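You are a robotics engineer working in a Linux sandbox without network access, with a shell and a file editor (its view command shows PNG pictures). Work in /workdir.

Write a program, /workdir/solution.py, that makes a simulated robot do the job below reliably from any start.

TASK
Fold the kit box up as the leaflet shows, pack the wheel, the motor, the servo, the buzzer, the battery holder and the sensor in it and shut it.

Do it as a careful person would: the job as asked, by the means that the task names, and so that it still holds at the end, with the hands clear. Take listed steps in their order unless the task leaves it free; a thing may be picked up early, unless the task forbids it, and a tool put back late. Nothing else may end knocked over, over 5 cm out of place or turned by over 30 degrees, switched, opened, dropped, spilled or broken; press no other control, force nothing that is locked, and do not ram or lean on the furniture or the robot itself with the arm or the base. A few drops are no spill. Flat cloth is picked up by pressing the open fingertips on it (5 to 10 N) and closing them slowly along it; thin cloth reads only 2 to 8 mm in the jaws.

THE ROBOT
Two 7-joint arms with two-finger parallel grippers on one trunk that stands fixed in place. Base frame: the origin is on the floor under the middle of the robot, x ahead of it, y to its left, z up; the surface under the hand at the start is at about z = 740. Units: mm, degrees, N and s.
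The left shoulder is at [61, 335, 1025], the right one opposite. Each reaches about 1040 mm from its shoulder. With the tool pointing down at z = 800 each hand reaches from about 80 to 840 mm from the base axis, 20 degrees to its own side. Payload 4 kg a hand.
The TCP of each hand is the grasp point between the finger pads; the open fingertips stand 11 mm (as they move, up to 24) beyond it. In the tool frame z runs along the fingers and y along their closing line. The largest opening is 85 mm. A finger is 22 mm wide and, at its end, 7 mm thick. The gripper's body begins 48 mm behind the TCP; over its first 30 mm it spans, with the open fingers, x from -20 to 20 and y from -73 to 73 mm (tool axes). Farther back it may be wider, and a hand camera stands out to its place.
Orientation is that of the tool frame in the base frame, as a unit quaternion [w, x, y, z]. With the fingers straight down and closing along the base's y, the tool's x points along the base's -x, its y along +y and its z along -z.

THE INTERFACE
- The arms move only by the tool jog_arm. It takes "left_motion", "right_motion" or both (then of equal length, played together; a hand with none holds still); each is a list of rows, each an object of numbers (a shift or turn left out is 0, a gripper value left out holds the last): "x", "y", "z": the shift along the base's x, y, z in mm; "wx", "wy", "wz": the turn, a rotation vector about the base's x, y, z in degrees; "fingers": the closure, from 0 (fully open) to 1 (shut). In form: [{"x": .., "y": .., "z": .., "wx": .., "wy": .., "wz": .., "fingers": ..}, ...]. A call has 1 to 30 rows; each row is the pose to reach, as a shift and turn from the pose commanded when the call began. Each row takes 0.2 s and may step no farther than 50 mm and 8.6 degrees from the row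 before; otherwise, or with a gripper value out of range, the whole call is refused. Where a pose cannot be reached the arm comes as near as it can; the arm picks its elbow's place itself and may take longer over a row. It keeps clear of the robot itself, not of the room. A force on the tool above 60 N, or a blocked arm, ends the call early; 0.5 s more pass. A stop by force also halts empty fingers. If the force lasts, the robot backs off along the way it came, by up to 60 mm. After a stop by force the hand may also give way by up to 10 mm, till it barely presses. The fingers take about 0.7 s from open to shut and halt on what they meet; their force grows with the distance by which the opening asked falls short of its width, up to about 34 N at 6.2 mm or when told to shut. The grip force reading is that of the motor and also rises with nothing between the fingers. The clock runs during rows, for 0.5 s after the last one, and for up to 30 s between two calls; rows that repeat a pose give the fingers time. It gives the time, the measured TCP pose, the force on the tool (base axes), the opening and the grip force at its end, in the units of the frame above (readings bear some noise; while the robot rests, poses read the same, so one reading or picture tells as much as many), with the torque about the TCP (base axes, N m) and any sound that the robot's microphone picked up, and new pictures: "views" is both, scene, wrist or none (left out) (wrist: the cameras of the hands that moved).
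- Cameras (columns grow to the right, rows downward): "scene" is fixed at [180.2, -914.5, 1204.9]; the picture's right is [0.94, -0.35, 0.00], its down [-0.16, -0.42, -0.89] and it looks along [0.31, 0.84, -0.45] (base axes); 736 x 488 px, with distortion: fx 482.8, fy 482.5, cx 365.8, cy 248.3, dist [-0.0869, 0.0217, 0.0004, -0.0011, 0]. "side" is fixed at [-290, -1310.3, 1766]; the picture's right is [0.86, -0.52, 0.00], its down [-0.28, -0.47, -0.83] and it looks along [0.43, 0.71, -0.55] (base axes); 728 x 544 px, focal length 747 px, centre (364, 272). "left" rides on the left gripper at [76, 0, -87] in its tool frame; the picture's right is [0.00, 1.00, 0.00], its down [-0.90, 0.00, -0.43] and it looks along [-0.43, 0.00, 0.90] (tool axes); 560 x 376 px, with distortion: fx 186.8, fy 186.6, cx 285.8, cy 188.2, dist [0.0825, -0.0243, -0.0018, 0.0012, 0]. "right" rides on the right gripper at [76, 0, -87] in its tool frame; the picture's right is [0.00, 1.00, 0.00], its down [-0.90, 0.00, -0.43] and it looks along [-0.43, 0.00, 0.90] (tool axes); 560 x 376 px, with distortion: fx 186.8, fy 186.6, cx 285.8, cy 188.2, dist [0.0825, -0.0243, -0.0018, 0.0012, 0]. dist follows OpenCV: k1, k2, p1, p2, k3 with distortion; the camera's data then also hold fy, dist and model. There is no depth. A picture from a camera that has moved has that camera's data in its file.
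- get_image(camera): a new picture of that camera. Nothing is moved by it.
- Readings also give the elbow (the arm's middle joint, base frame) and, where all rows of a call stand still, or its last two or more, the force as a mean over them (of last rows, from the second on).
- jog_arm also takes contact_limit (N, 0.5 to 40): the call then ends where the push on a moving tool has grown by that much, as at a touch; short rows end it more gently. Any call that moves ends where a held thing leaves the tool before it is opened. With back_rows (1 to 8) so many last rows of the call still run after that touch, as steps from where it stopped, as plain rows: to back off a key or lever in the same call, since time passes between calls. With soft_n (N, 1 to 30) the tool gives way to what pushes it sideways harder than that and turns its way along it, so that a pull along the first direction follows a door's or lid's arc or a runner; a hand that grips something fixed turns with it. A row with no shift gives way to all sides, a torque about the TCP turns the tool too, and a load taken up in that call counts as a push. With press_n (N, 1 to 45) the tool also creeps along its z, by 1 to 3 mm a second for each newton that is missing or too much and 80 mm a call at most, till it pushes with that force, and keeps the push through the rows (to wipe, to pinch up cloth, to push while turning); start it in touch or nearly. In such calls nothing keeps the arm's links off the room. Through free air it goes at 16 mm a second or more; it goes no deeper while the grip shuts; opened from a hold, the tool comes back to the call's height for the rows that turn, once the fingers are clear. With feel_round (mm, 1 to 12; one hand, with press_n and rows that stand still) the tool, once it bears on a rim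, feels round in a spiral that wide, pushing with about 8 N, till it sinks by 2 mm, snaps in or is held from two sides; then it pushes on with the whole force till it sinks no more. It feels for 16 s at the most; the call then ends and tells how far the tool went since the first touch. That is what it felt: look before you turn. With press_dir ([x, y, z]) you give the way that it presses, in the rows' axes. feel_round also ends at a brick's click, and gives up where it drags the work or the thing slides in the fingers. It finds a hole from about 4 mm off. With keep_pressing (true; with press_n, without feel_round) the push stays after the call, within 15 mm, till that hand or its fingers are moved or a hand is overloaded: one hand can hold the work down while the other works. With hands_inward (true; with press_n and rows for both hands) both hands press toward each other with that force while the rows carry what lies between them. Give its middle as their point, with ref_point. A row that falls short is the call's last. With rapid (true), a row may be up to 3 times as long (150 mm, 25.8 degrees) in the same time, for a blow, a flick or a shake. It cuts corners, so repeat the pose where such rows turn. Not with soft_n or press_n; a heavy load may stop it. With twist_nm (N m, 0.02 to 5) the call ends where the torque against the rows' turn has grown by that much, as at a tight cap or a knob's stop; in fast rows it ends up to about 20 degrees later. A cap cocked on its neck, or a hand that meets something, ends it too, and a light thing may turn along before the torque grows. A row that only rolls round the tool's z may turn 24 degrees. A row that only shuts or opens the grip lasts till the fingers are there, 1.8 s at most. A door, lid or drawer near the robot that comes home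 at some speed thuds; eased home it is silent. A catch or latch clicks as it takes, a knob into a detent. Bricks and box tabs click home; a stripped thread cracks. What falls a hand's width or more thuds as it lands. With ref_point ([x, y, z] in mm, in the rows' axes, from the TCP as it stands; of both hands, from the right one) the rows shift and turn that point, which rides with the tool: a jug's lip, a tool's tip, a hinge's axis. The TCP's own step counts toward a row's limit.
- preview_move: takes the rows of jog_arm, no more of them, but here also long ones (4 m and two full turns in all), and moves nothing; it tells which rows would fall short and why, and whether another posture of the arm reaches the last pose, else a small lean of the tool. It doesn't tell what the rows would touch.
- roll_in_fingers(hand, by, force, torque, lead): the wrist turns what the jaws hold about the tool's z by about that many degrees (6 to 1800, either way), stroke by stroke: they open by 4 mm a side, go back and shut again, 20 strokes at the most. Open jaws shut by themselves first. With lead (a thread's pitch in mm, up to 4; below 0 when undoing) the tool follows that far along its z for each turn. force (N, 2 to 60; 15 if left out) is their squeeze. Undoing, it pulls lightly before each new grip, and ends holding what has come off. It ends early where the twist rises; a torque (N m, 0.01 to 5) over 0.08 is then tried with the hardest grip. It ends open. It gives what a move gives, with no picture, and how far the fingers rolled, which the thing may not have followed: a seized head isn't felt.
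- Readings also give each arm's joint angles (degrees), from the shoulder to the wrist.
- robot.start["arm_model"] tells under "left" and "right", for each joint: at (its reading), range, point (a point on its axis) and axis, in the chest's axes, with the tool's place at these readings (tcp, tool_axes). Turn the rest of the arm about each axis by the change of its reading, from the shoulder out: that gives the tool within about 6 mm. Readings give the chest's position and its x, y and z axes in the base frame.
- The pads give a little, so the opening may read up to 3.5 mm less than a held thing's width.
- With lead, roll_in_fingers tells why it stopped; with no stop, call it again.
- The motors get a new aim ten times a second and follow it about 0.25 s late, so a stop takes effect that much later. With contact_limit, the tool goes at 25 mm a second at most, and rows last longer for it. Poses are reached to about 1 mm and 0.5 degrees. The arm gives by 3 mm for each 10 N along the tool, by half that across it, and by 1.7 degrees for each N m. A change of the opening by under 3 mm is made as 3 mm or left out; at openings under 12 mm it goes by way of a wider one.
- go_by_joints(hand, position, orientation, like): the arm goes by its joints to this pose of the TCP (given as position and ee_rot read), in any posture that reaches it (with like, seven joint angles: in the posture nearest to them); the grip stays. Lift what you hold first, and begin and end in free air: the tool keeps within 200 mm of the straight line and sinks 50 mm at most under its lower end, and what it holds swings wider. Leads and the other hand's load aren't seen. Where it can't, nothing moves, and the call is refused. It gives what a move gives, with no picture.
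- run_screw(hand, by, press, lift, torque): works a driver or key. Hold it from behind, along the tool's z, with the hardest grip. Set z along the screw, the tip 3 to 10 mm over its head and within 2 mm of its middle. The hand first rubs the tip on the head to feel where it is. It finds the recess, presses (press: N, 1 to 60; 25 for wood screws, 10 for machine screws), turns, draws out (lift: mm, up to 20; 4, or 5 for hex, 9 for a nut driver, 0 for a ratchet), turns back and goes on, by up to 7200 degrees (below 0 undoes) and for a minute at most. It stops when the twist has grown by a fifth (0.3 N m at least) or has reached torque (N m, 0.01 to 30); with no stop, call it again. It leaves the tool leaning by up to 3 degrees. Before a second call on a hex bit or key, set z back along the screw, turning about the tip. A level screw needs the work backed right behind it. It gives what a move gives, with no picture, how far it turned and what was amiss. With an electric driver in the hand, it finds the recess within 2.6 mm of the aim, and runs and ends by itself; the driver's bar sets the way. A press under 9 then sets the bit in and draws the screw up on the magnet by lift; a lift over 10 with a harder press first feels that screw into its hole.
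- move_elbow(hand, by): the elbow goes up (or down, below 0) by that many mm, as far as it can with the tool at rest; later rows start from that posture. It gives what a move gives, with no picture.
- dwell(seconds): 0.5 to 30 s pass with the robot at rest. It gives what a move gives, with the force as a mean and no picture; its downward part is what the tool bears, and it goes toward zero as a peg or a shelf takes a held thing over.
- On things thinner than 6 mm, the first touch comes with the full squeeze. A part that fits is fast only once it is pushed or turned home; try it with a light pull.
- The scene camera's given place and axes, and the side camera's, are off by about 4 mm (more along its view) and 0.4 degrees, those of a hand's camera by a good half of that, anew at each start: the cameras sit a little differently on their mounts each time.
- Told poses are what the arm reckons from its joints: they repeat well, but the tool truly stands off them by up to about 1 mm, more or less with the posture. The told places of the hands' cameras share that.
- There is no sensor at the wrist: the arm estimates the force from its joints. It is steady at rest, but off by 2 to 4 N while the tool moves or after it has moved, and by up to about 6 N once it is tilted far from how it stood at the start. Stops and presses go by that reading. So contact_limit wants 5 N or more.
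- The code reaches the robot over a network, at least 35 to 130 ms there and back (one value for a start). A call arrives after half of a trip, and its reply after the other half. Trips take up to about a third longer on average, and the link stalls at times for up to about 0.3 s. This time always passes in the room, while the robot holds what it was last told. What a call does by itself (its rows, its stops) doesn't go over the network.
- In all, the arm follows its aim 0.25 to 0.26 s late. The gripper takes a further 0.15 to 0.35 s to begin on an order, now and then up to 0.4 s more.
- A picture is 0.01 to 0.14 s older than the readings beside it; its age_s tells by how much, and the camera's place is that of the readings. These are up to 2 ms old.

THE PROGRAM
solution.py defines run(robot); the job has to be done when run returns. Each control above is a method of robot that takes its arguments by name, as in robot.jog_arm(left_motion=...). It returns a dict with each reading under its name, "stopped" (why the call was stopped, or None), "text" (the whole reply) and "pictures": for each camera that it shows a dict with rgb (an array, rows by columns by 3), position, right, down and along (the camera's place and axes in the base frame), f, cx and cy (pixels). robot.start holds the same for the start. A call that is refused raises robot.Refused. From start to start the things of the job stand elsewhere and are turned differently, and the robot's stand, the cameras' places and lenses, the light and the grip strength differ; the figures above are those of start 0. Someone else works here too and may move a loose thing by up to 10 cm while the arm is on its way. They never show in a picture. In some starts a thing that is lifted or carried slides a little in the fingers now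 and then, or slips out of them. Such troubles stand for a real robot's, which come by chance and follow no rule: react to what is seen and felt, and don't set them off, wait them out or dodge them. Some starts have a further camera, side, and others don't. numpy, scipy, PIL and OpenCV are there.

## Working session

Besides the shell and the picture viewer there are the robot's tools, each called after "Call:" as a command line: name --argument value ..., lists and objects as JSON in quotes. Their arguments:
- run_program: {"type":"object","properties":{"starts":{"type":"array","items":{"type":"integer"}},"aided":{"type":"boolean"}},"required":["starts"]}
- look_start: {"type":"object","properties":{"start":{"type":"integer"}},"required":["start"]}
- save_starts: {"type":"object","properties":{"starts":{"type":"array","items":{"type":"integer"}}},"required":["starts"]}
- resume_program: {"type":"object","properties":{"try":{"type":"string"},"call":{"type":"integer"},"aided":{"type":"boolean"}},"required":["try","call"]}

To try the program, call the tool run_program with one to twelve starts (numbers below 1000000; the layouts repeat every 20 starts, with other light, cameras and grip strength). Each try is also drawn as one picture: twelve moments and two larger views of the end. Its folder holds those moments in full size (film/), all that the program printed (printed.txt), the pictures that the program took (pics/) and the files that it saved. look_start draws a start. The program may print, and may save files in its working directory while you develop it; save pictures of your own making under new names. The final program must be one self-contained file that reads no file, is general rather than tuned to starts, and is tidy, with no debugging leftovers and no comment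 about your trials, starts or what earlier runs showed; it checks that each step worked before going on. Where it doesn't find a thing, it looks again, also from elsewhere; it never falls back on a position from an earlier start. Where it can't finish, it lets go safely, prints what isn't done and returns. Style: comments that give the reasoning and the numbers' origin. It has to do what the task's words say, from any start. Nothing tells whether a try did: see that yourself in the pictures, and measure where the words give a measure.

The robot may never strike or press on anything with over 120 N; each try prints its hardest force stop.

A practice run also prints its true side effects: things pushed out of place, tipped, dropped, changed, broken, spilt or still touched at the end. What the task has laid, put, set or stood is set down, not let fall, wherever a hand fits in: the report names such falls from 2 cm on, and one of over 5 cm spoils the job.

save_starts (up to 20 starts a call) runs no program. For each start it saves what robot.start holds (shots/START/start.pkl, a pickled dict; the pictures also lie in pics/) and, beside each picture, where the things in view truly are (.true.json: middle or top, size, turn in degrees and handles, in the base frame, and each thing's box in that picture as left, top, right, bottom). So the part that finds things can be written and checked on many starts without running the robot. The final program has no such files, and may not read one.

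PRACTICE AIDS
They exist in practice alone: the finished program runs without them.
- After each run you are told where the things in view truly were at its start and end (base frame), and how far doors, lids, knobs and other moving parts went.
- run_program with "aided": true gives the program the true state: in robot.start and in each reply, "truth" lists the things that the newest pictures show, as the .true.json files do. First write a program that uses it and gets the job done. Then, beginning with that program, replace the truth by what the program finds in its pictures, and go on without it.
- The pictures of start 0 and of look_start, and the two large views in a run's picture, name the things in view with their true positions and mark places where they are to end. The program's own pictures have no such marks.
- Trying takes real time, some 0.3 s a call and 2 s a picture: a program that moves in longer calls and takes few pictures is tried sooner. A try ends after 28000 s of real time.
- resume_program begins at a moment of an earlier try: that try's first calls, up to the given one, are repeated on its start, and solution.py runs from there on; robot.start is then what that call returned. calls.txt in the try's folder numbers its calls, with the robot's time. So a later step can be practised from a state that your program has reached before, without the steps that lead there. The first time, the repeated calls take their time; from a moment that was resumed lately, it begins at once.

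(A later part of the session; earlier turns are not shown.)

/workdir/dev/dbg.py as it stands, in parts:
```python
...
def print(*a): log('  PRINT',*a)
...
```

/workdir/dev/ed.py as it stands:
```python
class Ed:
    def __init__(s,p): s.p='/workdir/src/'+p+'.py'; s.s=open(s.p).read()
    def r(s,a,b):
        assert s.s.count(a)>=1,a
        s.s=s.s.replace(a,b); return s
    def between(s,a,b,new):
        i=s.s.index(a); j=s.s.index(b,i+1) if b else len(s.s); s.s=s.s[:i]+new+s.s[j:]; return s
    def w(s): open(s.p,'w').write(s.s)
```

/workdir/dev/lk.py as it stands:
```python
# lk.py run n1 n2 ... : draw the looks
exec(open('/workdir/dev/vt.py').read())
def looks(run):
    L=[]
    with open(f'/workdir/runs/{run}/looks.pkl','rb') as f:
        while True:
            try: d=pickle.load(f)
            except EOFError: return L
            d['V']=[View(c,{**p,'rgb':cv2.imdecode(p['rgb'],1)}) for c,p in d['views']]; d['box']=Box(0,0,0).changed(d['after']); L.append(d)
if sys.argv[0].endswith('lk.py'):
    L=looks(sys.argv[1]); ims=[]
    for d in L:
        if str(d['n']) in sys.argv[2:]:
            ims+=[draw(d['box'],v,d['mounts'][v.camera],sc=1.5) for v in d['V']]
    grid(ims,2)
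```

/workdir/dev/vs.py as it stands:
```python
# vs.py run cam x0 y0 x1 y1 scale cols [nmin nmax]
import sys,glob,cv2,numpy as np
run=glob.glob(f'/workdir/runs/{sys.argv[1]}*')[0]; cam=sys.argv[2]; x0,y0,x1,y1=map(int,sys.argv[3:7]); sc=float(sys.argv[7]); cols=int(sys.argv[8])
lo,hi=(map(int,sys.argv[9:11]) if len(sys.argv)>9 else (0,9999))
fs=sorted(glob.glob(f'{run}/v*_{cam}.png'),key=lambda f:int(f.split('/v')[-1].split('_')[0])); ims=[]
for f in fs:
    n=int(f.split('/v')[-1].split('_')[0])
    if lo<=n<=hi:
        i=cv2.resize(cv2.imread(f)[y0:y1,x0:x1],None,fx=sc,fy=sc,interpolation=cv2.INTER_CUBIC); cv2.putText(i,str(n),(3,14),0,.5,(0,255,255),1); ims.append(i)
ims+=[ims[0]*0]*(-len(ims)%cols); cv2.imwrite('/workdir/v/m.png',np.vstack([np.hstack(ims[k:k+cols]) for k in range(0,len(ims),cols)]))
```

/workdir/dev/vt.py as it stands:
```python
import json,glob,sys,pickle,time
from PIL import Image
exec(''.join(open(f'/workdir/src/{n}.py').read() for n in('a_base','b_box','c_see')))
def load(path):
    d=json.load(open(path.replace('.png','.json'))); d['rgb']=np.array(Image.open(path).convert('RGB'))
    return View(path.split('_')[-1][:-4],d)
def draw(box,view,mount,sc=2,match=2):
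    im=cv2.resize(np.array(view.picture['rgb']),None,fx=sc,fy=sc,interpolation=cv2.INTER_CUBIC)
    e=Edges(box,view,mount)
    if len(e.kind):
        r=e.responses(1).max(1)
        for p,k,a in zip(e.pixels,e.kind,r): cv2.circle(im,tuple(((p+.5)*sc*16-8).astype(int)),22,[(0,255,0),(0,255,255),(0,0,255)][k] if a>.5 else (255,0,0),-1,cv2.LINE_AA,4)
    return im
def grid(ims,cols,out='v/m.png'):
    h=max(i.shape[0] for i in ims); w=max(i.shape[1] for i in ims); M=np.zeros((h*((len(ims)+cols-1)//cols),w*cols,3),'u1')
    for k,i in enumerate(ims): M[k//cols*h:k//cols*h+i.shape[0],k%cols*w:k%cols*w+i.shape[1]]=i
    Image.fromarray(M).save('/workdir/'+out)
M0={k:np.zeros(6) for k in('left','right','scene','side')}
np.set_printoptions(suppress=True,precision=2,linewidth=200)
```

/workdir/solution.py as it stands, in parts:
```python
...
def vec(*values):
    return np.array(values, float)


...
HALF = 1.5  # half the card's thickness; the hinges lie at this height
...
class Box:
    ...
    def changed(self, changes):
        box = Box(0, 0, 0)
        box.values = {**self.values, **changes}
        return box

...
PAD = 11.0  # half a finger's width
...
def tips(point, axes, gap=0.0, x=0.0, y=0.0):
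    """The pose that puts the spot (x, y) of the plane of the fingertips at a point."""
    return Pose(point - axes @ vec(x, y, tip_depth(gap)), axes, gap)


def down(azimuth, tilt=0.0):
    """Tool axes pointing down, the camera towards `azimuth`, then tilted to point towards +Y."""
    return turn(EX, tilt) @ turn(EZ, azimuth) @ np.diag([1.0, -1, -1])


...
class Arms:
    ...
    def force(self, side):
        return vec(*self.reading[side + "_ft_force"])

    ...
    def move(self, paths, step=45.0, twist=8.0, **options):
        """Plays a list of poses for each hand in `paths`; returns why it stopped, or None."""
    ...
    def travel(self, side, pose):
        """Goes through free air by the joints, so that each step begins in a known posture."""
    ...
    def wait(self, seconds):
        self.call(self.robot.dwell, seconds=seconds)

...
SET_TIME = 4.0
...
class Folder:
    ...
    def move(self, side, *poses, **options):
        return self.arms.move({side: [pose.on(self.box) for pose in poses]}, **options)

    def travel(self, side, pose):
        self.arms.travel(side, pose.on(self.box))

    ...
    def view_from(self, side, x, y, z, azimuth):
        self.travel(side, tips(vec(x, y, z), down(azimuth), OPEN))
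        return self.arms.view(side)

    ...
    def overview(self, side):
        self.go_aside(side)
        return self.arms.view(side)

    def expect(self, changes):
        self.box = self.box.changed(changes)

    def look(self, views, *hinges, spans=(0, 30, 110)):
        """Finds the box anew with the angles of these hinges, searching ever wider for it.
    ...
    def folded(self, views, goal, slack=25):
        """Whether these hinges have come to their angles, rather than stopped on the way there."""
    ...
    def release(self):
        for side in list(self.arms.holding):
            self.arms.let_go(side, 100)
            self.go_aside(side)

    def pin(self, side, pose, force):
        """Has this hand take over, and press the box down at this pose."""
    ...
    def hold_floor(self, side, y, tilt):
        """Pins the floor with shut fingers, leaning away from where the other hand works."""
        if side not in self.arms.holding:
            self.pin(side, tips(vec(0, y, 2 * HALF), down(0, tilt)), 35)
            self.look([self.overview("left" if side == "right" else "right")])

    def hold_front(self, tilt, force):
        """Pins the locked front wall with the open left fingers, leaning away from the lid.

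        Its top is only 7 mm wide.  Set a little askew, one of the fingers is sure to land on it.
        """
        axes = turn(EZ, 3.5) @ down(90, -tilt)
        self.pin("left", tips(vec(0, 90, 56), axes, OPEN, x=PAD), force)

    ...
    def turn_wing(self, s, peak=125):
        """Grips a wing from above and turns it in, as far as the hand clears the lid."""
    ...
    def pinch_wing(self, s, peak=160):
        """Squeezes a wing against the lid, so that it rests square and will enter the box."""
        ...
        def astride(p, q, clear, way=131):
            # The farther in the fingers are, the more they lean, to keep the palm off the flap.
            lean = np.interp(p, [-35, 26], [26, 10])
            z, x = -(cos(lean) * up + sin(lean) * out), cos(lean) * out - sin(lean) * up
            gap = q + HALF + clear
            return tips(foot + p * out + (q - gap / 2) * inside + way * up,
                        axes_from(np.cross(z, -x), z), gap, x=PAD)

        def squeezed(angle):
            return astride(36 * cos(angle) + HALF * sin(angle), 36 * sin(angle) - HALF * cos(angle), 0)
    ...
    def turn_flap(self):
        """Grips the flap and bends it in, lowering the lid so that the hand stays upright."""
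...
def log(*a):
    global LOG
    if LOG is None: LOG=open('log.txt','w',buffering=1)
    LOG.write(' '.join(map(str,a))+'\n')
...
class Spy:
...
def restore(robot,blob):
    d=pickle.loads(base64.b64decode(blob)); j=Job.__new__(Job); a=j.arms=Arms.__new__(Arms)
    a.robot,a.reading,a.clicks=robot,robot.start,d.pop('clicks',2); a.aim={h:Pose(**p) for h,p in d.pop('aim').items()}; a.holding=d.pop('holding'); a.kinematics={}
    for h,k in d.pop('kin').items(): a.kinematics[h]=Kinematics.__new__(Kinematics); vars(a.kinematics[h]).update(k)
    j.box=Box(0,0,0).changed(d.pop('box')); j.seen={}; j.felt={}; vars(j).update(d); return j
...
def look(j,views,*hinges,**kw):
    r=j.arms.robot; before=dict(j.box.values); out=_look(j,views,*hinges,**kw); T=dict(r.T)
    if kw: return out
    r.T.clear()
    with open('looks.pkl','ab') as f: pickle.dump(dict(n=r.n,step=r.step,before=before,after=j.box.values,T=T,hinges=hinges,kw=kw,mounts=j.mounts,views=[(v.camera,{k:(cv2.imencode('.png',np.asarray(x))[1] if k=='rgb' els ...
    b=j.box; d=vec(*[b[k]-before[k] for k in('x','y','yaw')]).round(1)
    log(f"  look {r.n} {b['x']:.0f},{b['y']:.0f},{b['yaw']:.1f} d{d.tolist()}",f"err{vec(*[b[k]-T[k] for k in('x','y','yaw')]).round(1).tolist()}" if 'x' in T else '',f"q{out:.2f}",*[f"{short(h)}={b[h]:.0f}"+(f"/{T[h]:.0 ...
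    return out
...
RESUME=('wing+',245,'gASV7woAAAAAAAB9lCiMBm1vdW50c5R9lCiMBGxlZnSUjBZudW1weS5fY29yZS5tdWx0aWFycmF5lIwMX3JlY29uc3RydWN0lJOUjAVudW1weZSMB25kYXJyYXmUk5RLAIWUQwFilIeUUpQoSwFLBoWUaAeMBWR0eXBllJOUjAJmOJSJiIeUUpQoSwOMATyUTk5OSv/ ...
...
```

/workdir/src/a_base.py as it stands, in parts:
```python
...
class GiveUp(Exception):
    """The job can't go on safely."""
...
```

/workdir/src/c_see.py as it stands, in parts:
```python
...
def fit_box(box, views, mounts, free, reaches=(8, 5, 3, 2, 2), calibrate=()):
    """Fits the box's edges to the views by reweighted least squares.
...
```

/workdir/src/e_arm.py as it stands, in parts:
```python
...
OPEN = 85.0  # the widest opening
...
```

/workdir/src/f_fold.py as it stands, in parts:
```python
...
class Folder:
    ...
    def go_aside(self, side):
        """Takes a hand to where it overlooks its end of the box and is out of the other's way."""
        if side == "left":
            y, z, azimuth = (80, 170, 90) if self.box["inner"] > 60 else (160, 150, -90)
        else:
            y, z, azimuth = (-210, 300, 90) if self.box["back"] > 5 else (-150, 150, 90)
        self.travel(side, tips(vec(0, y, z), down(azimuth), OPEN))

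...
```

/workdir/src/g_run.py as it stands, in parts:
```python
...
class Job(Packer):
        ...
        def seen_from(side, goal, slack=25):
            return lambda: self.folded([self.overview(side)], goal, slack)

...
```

```bash
cd /workdir && python3 dev/vs.py 073 right 100 100 460 376 1.2 3 276 293 && python3 - <<'E'
import sys; sys.argv=['x']
exec(open('/workdir/dev/lk.py').read())
for run in ['069_start%d'%k for k in range(2,11)]:
    print(run[9:],end=' ')
    for d in looks(run):
        if d['step'] in('shift','wing+'):
            b=d['box']; T=d['T']
            print(f"[{b['back']:.1f}/{T.get('back',0):.1f} {b['lid']:.1f}/{T.get('lid',0):.1f} y{b['y']-T.get('y',0):.1f}]",end='')
    print()
E
```

```text
2 [41.6/0.0 27.5/27.4 y-1.2][41.8/0.0 27.5/27.4 y-1.2][42.3/0.0 26.3/0.0 y-0.6][41.1/0.0 26.7/0.0 y0.8][40.6/0.0 28.7/0.0 y0.3]
3 [42.4/0.0 23.4/27.3 y-0.0][42.4/0.0 23.0/27.3 y-0.1][41.7/0.0 26.6/0.0 y-1.8][40.5/0.0 26.5/0.0 y0.0][44.4/0.0 23.1/0.0 y-3.1]
4 [43.4/0.0 24.1/27.6 y-2.0][43.6/0.0 23.2/27.6 y-2.0][42.5/0.0 26.6/0.0 y-0.1][41.5/0.0 26.8/0.0 y1.2][46.5/0.0 22.8/0.0 y-3.1]
5 [42.7/0.0 25.2/27.6 y-1.0][42.4/0.0 25.3/27.6 y-0.2][42.2/0.0 26.4/0.0 y0.1][40.6/0.0 24.6/0.0 y0.8][38.1/0.0 29.4/0.0 y1.0]
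6 [41.1/0.0 27.2/27.7 y-0.4][40.8/0.0 26.7/27.7 y-0.3][41.0/0.0 27.1/0.0 y1.7][40.7/0.0 22.2/0.0 y2.1][38.8/0.0 28.6/0.0 y2.2]
7 [41.6/0.0 25.5/27.8 y-0.7][42.3/0.0 24.5/0.0 y-1.2][40.6/0.0 27.5/0.0 y1.3][40.4/0.0 26.3/0.0 y1.1][39.7/0.0 30.2/0.0 y1.2]
8 [41.2/0.0 28.5/27.7 y0.1][42.0/0.0 27.7/27.7 y0.2][41.5/0.0 27.4/0.0 y-0.8][42.2/0.0 24.8/0.0 y-0.1][40.3/0.0 28.9/0.0 y-0.2]
9 [43.1/0.0 25.1/27.3 y-1.0][43.6/0.0 24.1/27.3 y-0.8][43.3/0.0 25.3/0.0 y-2.5][39.5/0.0 28.5/0.0 y0.8][41.3/0.0 29.8/0.0 y0.6]
10 [42.8/0.0 26.0/27.9 y-0.3][42.9/0.0 25.7/27.9 y-0.1][42.5/0.0 27.1/0.0 y-1.2][41.1/0.0 26.5/0.0 y0.8][38.9/0.0 30.3/0.0 y0.2]
```

View /workdir/v/m.png

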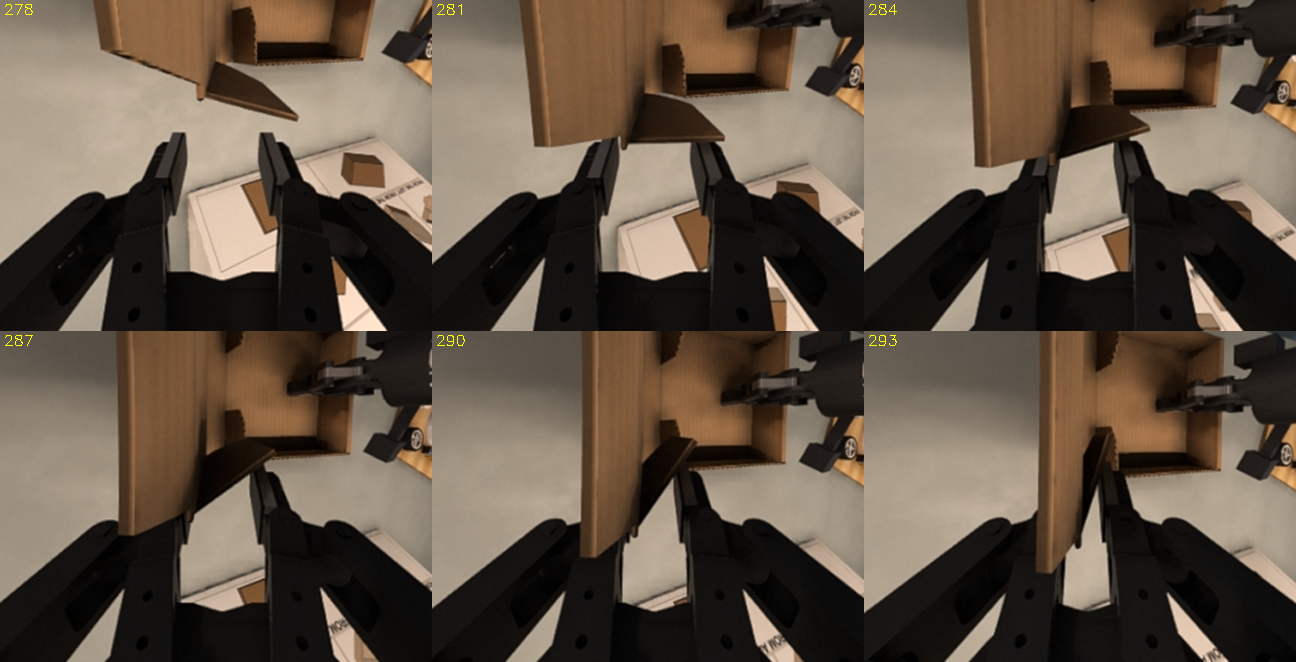

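```bash
cd /workdir && python3 - <<'E'
import sys; sys.path.insert(0,'dev')
from ed import Ed
e=Ed('f_fold')
e.between('    def hold_floor(self, side, y, tilt):','    def hold_front(','''    def hold_floor(self, side, pose):
        if side not in self.arms.holding:
            self.pin(side, pose, 35)
            self.look([self.overview("left" if side == "right" else "right")])

''')
e.r('self.hold_floor("left", 55, -35)','self.hold_floor(*HOLD_AT_FRONT)')
e.r('self.hold_floor("right", -50, 35)','self.hold_floor(*HOLD_AT_BACK)')
e.r('self.hold_floor(*(("right", -50, 35) if e > 0 else ("left", 55, -35)))','self.hold_floor(*(HOLD_AT_BACK if e > 0 else HOLD_AT_FRONT))')
e.r('self.hold_floor("left", 20, -10)','self.hold_floor(*HOLD_SPREAD)')
e.r('''class Rake:''','''# Ways to pin the floor, each leaning away from where the other hand works.  Spread fingers also
# keep the box from turning when its lid is pushed sideways.
HOLD_AT_FRONT = "left", tips(vec(0, 55, 2 * HALF), down(0, -35))
HOLD_AT_BACK = "right", tips(vec(0, -50, 2 * HALF), down(0, 35))
HOLD_SPREAD = "left", tips(vec(0, -10, 2 * HALF), down(90, -10), 80, x=PAD)


class Rake:''')
e.between('        self.travel("right", astride(28, 28, 12, 225))','    def turn_flap','''        # The springy lid is seen to about 7 mm: the outer finger passes its edge well clear of it.
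        self.travel("right", astride(30, 25, 20, 225))
        self.move("right", astride(30, 25, 20))
        for pose in (astride(-10, 25, 20), astride(-13, 25, 10), astride(-17, 25, 0), squeezed(145),
                     squeezed(peak)):
            self.move("right", pose, step=10)
        self.arms.wait(SET_TIME)
        self.move("right", squeezed(128), astride(-5, 32, 5), astride(22, 32, 12),
                  astride(22, 32, 12, 230), step=20)

''')
e.w()
E
./mkd '' '' 069_start6 wing+; cat >> solution.py <<'E'
CAMS=()
def run(robot):
    global SPY; SPY=spy=Spy(robot,RESUME[1]); j=restore(spy,RESUME[2]); spy.job=j; spy.step='x'
    j.expect({'front':89.5})
    for s in (1,-1):
        j.hold_floor(*HOLD_SPREAD); j.turn_wing(s); j.look([j.overview("right")], ("wing", s))
        for dl,dx in ((4,2),(-4,-2),(4,-2),(-4,2)):
            b=j.box; j.box=b.changed({'lid':b['lid']+dl*s,'x':b['x']+dx}); log('PERT',dl*s,dx)
            F=[]; c=j.arms.call
            def call(control,**k): c(control,**k); F.append(f"{j.arms.force('right')[0]:.0f}/{spy.T.get(('wing',s),0):.0f}")
            j.arms.call=call; j.pinch_wing(s); j.arms.call=c; j.box=b; log(*F[2:])
            j.folded([j.overview('right')],{('wing',s):91})
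    j.turn_flap(); j.folded([j.view_from("right", 0, -240, 280, 0)], {"flap": 60}); j.release()
E
```

```text
resume at call 245
```

Call:
resume_program --try "069_start6" --call 245 --aided true

```text
start 6: the program ran to its end; ended at 944 s after 160 calls; force stops 0; side effects: none; picture: runs/075_start6/film.png
truly, at the start (base frame, mm): kit box middle [454.0, -112.0, 741.0], turned -158.0 degrees; wheel middle [541.0, 137.0, 758.0], turned 157.0 degrees; kit box inside top [454.0, -113.0, 743.0], turned -158.0 degrees; motor middle [575.0, 222.0, 760.0], turned -111.0 degrees; servo middle [503.0, 254.0, 759.0], turned -116.0 degrees; buzzer middle [464.0, 171.0, 758.0], turned -118.0 degrees; battery holder middle [614.0, 311.0, 758.0], turned -115.0 degrees; sensor middle [540.0, 342.0, 758.0], turned -110.0 degrees; kit box front wall middle [410.0, -2.0, 741.0], turned to -0.0 degrees (shut 90.0, open 0.0); kit box wall top middle [398.0, 26.0, 741.0], turned to -0.0 degrees (shut 90.0, open 0.0); kit box inner wall middle [387.0, 53.0, 741.0], turned to -0.0 degrees (shut 90.0, open 0.0); kit box right front ear middle [296.0, -48.0, 741.0], turned to -0.0 degrees (shut 90.0, open 0.0); kit box right side middle [339.0, -157.0, 741.0], turned to 0.0 degrees (shut 90.0, open 0.0); kit box left front ear middle [524.0, 43.0, 741.0], turned to -0.0 degrees (shut 90.0, open 0.0); kit box left side middle [568.0, -66.0, 741.0], turned to 0.0 degrees (shut 90.0, open 0.0); goods board middle [542.0, 246.0, 744.0], turned 157.0 degrees
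truly, at the end (base frame, mm): kit box middle [462.0, -193.0, 741.0], turned 179.0 degrees; wheel middle [541.0, 137.0, 758.0], turned 157.0 degrees; kit box inside top [462.0, -195.0, 743.0], turned 179.0 degrees; motor middle [575.0, 222.0, 760.0], turned -111.0 degrees; servo middle [503.0, 254.0, 759.0], turned -116.0 degrees; buzzer middle [464.0, 171.0, 758.0], turned -118.0 degrees; battery holder middle [614.0, 311.0, 758.0], turned -115.0 degrees; sensor middle [540.0, 342.0, 758.0], turned -110.0 degrees; kit box wall top middle [463.0, -105.0, 795.0], turned to 89.7 degrees (shut 90.0, open 0.0); kit box lid flap middle [459.0, -455.0, 901.0], turned to 58.4 degrees (shut 90.0, open 0.0); kit box inner wall middle [463.0, -108.0, 768.0], turned to 89.5 degrees (shut 90.0, open 0.0); kit box front wall middle [463.0, -101.0, 768.0], turned to 89.5 degrees (shut 90.0, open 0.0); kit box left front ear middle [531.0, -106.0, 768.0], turned to 89.6 degrees (shut 90.0, open 0.0); kit box right side middle [365.0, -192.0, 768.0], turned to 89.2 degrees (shut 90.0, open 0.0); kit box left side middle [559.0, -194.0, 768.0], turned to 89.5 degrees (shut 90.0, open 0.0); kit box lid middle [459.0, -397.0, 819.0], turned to 24.7 degrees (shut 90.0, open 0.0)
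truly, parts that move: kit box front wall turns from 90 (shut) to 0 (open) degrees: -0 at the start, -0 to 89.5 on the way, 89.5 at the end; kit box wall top turns from 90 (shut) to 0 (open) degrees: -0 at the start, -0 to 89.8 on the way, 89.7 at the end; kit box inner wall turns from 90 (shut) to 0 (open) degrees: -0 at the start, -0 to 89.5 on the way, 89.5 at the end; kit box right front ear turns from 90 (shut) to 0 (open) degrees: -0 at the start, -0 to -0 on the way, -0 at the end; kit box right side turns from 90 (shut) to 0 (open) degrees: 0 at the start, 0 to 89.5 on the way, 89.2 at the end; kit box left front ear turns from 90 (shut) to 0 (open) degrees: -0 at the start, -0 to 89.6 on the way, 89.6 at the end; kit box left side turns from 90 (shut) to 0 (open) degrees: 0 at the start, 0 to 90 on the way, 89.5 at the end; kit box lid flap turns from 90 (shut) to 0 (open) degrees: -1.1 at the start, -21.1 to 102.9 on the way, 58.4 at the end
```

```bash
cd /workdir && cut -c1-110 runs/075_start6/log.txt
```

```text
  look 248 457,-196,0.1 d[-0.2, -0.6, -0.0] err[-0.4, -1.0, 0.1] q0.99
  look 257 456,-196,0.3 d[-1.0, 0.3, 0.2] err[-1.4, 1.3, 0.3] q0.84 (ear-- 86) (ear+- 86)
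  look 269 456,-194,0.5 d[0.2, 1.3, 0.2] err[-2.2, 1.6, 0.5] q0.61 wing+=70/70 (flap -9) (ear-- 86) (ear+- 87)
PERT 4 2
  STOP 276 stopped in row 2 (right hand): the held thing left the tool; the commanded pose is now the measured
-1/70 1/103 1/110 4/120 2/140 5/141 4/160 3/160 -1/160
  look 283 456,-196,0.3 d[0.1, -0.6, 0.3] err[-2.0, 1.3, 0.3] q0.55 wing+=93/160 (lid 29) (flap -9) (ear-- 86)
PERT -4 -2
-1/93 0/121 -0/121 0/129 2/147 3/164 1/161 -1/161
  look 296 457,-196,0.4 d[-0.0, 0.0, 0.0] err[-2.2, 1.6, 0.4] q0.57 wing+=95/161 (flap -7) (ear-- 86) (ear+- 8
PERT 4 -2
-0/95 -1/113 0/117 0/129 3/148 5/162 3/162 -1/162
  look 309 457,-198,0.0 d[-0.0, 0.1, 0.0] err[-2.4, 0.2, 0.0] q0.56 wing+=96/162 (lid 29) (flap -9) (ear-- 86)
PERT -4 2
-1/97 1/120 0/120 -1/123 3/142 2/160 1/160 -2/160
  look 322 456,-197,0.2 d[-0.2, -0.9, 0.1] err[-2.5, 1.4, 0.2] q0.56 wing+=96/160 (lid 26) (flap -9) (ear-- 86
  look 334 457,-194,-0.0 d[0.2, 2.4, -0.3] err[-2.4, 1.8, -0.0] q0.67 wing-=71/71 (flap -9) (ear-- 85) (ear+- 
PERT -4 2
-0/71 -6/112 -6/115 -7/120 -5/133 -3/153 -2/153 0/153
  look 347 459,-193,0.8 d[0.0, -0.0, 0.0] err[-2.4, 2.3, 0.8] q0.76 wing-=89/153 (flap -9) (ear-- 85) (ear+- 8
PERT 4 -2
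-1/89 -2/105 -2/108 -3/120 -4/141 -5/159 -4/159 -1/159
  look 360 459,-193,1.1 d[-0.0, -0.1, 0.0] err[-2.1, 1.2, 0.1] q0.61 wing-=96/159 (back 42) (lid 27) (flap -9)
PERT -4 -2
0/95 -4/119 -2/117 -0/121 -3/142 -4/160 -3/160 3/160
  look 373 458,-193,0.6 d[-0.0, -0.0, -0.0] err[-2.9, 1.9, 0.6] q0.59 wing-=96/160 (back 41) (lid 26) (flap -9
PERT 4 2
-1/96 -2/110 -3/114 -2/128 -3/144 -3/161 -2/161 -1/161
  look 386 458,-192,0.1 d[-0.1, 1.2, -0.6] err[-3.0, 3.1, 0.1] q0.48 wing-=105/161 (back 43) (lid 27) (flap -6
  NOTE 391 right hand out of reach, approached as far as the  : row 14 (row 14: the arm would meet the other a
  NOTE 391 the left wrist leant on something, up to 47 N : 
  NOTE 392 the left wrist leant on something, up to 53 N : 
  NOTE 393 the left wrist leant on something, up to 42 N : 
  look 400 460,-192,-0.4 d[0.0, -0.0, 0.0] err[-1.6, 1.3, 0.6] q0.60 flap=45/58 (back 20) (lid 12) (ear-- 85) 
  STOP 402 stopped in row 3 (left hand): the held thing left the tool; the commanded pose is now the measured 
```

```bash
cd /workdir && cat > dev/c4.py <<'E'
import sys; runs=sys.argv[1:]; sys.argv[0]='x'
exec(open('/workdir/dev/lk.py').read())
for run in runs:
    print(run)
    for d in looks(run):
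        if d['V'][0].camera=='right' and d['box']['wing',1]>30 and d['box']['flap']<20 and 'x' in d['T']:
            T=d['T']; out=[]
            for ch,ex in (({},{}),({'flap':-9},{'flap':5})):
                b=d['box'].changed({'front':89.5,'back':42,'lid':27,**ch}|{h:min(d['box'][h],93) for h in(('wing',1),('wing',-1))})
                b,_,q=fit_box(b,d['V'],d['mounts'],dict(x=5,y=5,yaw=2,back=10,lid=10,**ex))
                out.append(f"{vec(*[b[k]-T[k] for k in('x','y','yaw')]).round(1).tolist()} b{b['back']:.1f} l{b['lid']:.1f} f{b['flap']:.0f} q{q:.2f}")
            print(' ',d['n'],*out,sep=' | ')
E
python3 dev/c4.py 075_start6 069_start{3,4,9}; python3 dev/lk.py 075_start6 283 386
```

```text
075_start6
  | 269 | [-2.3, 1.7, 0.5] b41.5 l23.4 f0 q0.60 | [-2.1, 1.4, 0.6] b42.4 l22.5 f-12 q0.77
  | 283 | [-2.0, 1.5, 0.3] b43.6 l24.8 f0 q0.56 | [-1.8, 2.0, 0.4] b41.2 l29.1 f-10 q0.76
  | 296 | [-2.2, 1.8, 0.3] b41.1 l24.8 f0 q0.56 | [-2.0, 2.4, 0.5] b40.3 l27.1 f-9 q0.70
  | 309 | [-2.5, 0.6, 0.1] b44.2 l24.4 f0 q0.51 | [-2.1, 1.9, 0.2] b41.7 l28.6 f-10 q0.67
  | 322 | [-2.3, 2.4, 0.1] b38.7 l28.4 f0 q0.56 | [-2.0, 2.0, 0.2] b40.3 l26.8 f-11 q0.70
  | 334 | [-2.3, 2.0, -0.1] b38.5 l26.4 f0 q0.60 | [-2.3, 1.6, 0.1] b39.7 l25.3 f-11 q0.74
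  | 347 | [-2.4, 2.2, 0.8] b38.5 l25.1 f0 q0.66 | [-2.3, 1.7, 0.9] b39.5 l24.2 f-11 q0.83
  | 360 | [-1.9, 1.3, 0.1] b44.8 l21.1 f0 q0.55 | [-1.0, 1.2, 0.1] b40.9 l27.5 f-11 q0.74
  | 373 | [-2.9, 2.1, 0.7] b36.2 l30.9 f0 q0.57 | [-2.6, 1.8, 0.9] b39.4 l27.0 f-9 q0.71
  | 386 | [-2.9, 2.4, 0.4] b43.3 l25.2 f0 q0.54 | [-1.3, 2.4, 0.4] b40.7 l29.7 f-8 q0.61
069_start3
  | 253 | [-0.2, 0.1, -0.1] b40.4 l26.5 f0 q0.68 | [-0.2, 0.0, -0.2] b40.4 l26.7 f-11 q0.80
  | 266 | [0.6, -3.1, 0.3] b44.4 l23.1 f0 q0.61 | [0.9, -0.8, 0.3] b40.2 l28.2 f-7 q0.78
  | 278 | [0.2, -0.6, 0.2] b39.7 l28.3 f0 q0.73 | [0.1, -0.8, 0.2] b39.8 l28.3 f-11 q0.85
  | 292 | [0.6, -0.5, -0.6] b44.9 l22.6 f0 q0.64 | [0.6, -0.5, -0.5] b41.0 l28.6 f-9 q0.86
069_start4
  | 251 | [-0.7, 1.3, 0.4] b41.4 l26.8 f0 q0.68 | [-0.7, 1.3, 0.4] b41.3 l27.1 f-11 q0.78
  | 265 | [-1.0, -2.9, 0.7] b46.3 l23.0 f0 q0.58 | [-0.9, 1.3, 0.6] b39.3 l31.2 f-11 q0.76
  | 277 | [-0.4, 0.6, -0.0] b45.3 l22.1 f0 q0.50 | [0.2, -0.2, -0.2] b42.9 l26.8 f-9 q0.75
  | 290 | [-0.7, 0.5, 0.2] b45.4 l21.1 f0 q0.58 | [-0.4, 0.0, 0.2] b42.3 l26.5 f-10 q0.77
069_start9
  | 253 | [-0.9, 0.9, 0.1] b39.4 l28.6 f0 q0.80 | [-1.0, 0.5, 0.1] b39.6 l28.6 f-12 q0.90
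  | 266 | [-1.2, 0.6, -0.4] b41.3 l29.9 f0 q0.76 | [-1.3, 0.3, -0.5] b41.4 l29.9 f-11 q0.86
  | 278 | [-0.6, 0.1, 0.6] b45.4 l22.0 f0 q0.61 | [-0.5, 0.0, 0.5] b41.5 l28.5 f-12 q0.88
  | 291 | [-1.1, -0.2, 0.1] b45.3 l22.3 f0 q0.64 | [-0.9, -0.4, -0.0] b41.8 l27.8 f-8 q0.89
```

View /workdir/v/m.png

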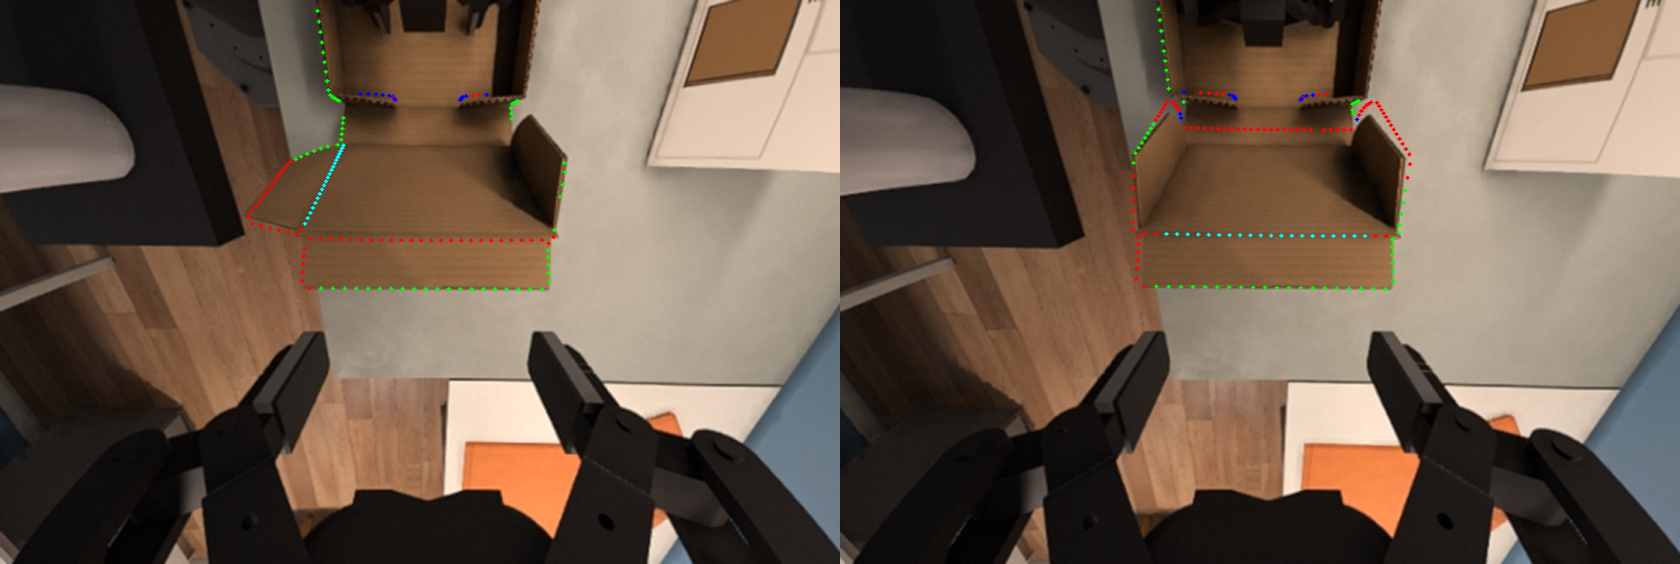

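```bash
cd /workdir && python3 - <<'E'
import sys; sys.path.insert(0,'dev')
from ed import Ed
e=Ed('f_fold')
e.r('tips(vec(0, -10, 2 * HALF), down(90, -10), 80, x=PAD)','tips(vec(0, 15, 2 * HALF), down(90, -10), 80, x=PAD)')
e.r('''        springy = ("back", "lid") if self.box["back"] > 5 else ()
        free = {"x": 5, "y": 5, "yaw": 2, **dict.fromkeys(hinges + springy, 10)}
''','''        springy = {"back": 10, "lid": 10, "flap": 4} if self.box["back"] > 5 else {}
        free = {"x": 5, "y": 5, "yaw": 2, **springy, **dict.fromkeys(hinges, 10)}
''')
e.r('''        self.expect({("wing", s): 70})
''','''        # The hand's body has pressed the flap back a little meanwhile.
        self.expect({("wing", s): 70, "flap": -10})
''')
e.r('self.look(views, *goal, spans=(0,))','self.look(views, *goal, spans=(0, 30))')
e.r('''    def go_aside(self, side):''','''    def go_aside(self, side, higher=0):''')
e.r('self.travel(side, tips(vec(0, y, z), down(azimuth), OPEN))\n\n    def overview(self, side):\n        self.go_aside(side)','self.travel(side, tips(vec(0, y, z + higher), down(azimuth), OPEN))\n\n    def overview(self, side, higher=0):\n        self.go_aside(side, higher)')
e.r('''    def folded(self, views''','''    def locate(self, side):
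        """Looks for the box, from higher up if need be: no step begins on a guess."""
        if not any(self.look([self.overview(side, higher)]) > 0.4 for higher in (0, 50, 100)):
            raise GiveUp("the box isn't to be seen as it should be")

    def folded(self, views''')
e.r('''        self.release()
        self.look([self.overview(side)])
''','''        self.release()
        self.locate(side)
''')
e.r('''        self.hold_floor(*HOLD_SPREAD)
        now =''','''        self.hold_front(35, 30)
        self.locate("right")
        now =''')
e.r('''            self.look([self.overview("left" if side == "right" else "right")])''','''            self.locate("left" if side == "right" else "right")''')
e.r('''    def turn_flap(self):''','''    def wing_is_square(self, s):
        """A wing that spreads by more than 6 degrees would come down on the side's top."""
        return (self.folded([self.overview("right")], {("wing", s): 91}, 20)
                and self.box["wing", s] > 84)

    def turn_flap(self):''')
e.r('''        self.look([view], spans=(0,))
        return False''','''        if self.look([view]) < 0.4:
            raise GiveUp("the lid isn't shut, and how it stands can't be made out")
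        return False''')
e.r('["left"], panels) > 0.7','["left"], panels) > 0.75')
e.w()
e=Ed('g_run')
e.r('''            yield (f"the lid's {name} wing", partial(self.fold_wing, s),
                   seen_from("right", {("wing", s): 91}, 14))''','''            yield (f"the lid's {name} wing", partial(self.fold_wing, s),
                   partial(self.wing_is_square, s))''')
e.r('''        def seen_from(side, goal, slack=25):
            return lambda: self.folded([self.overview(side)], goal, slack)''','''        def seen_from(side, goal):
            return lambda: self.folded([self.overview(side)], goal)''')
e.r('''                if check():
                    return
''','''                if check():
                    return
                # The next try takes a new hold, and so begins with a new look.
                self.release()
''')
e.w()
E
./mkd
```

```text
(no output)
```

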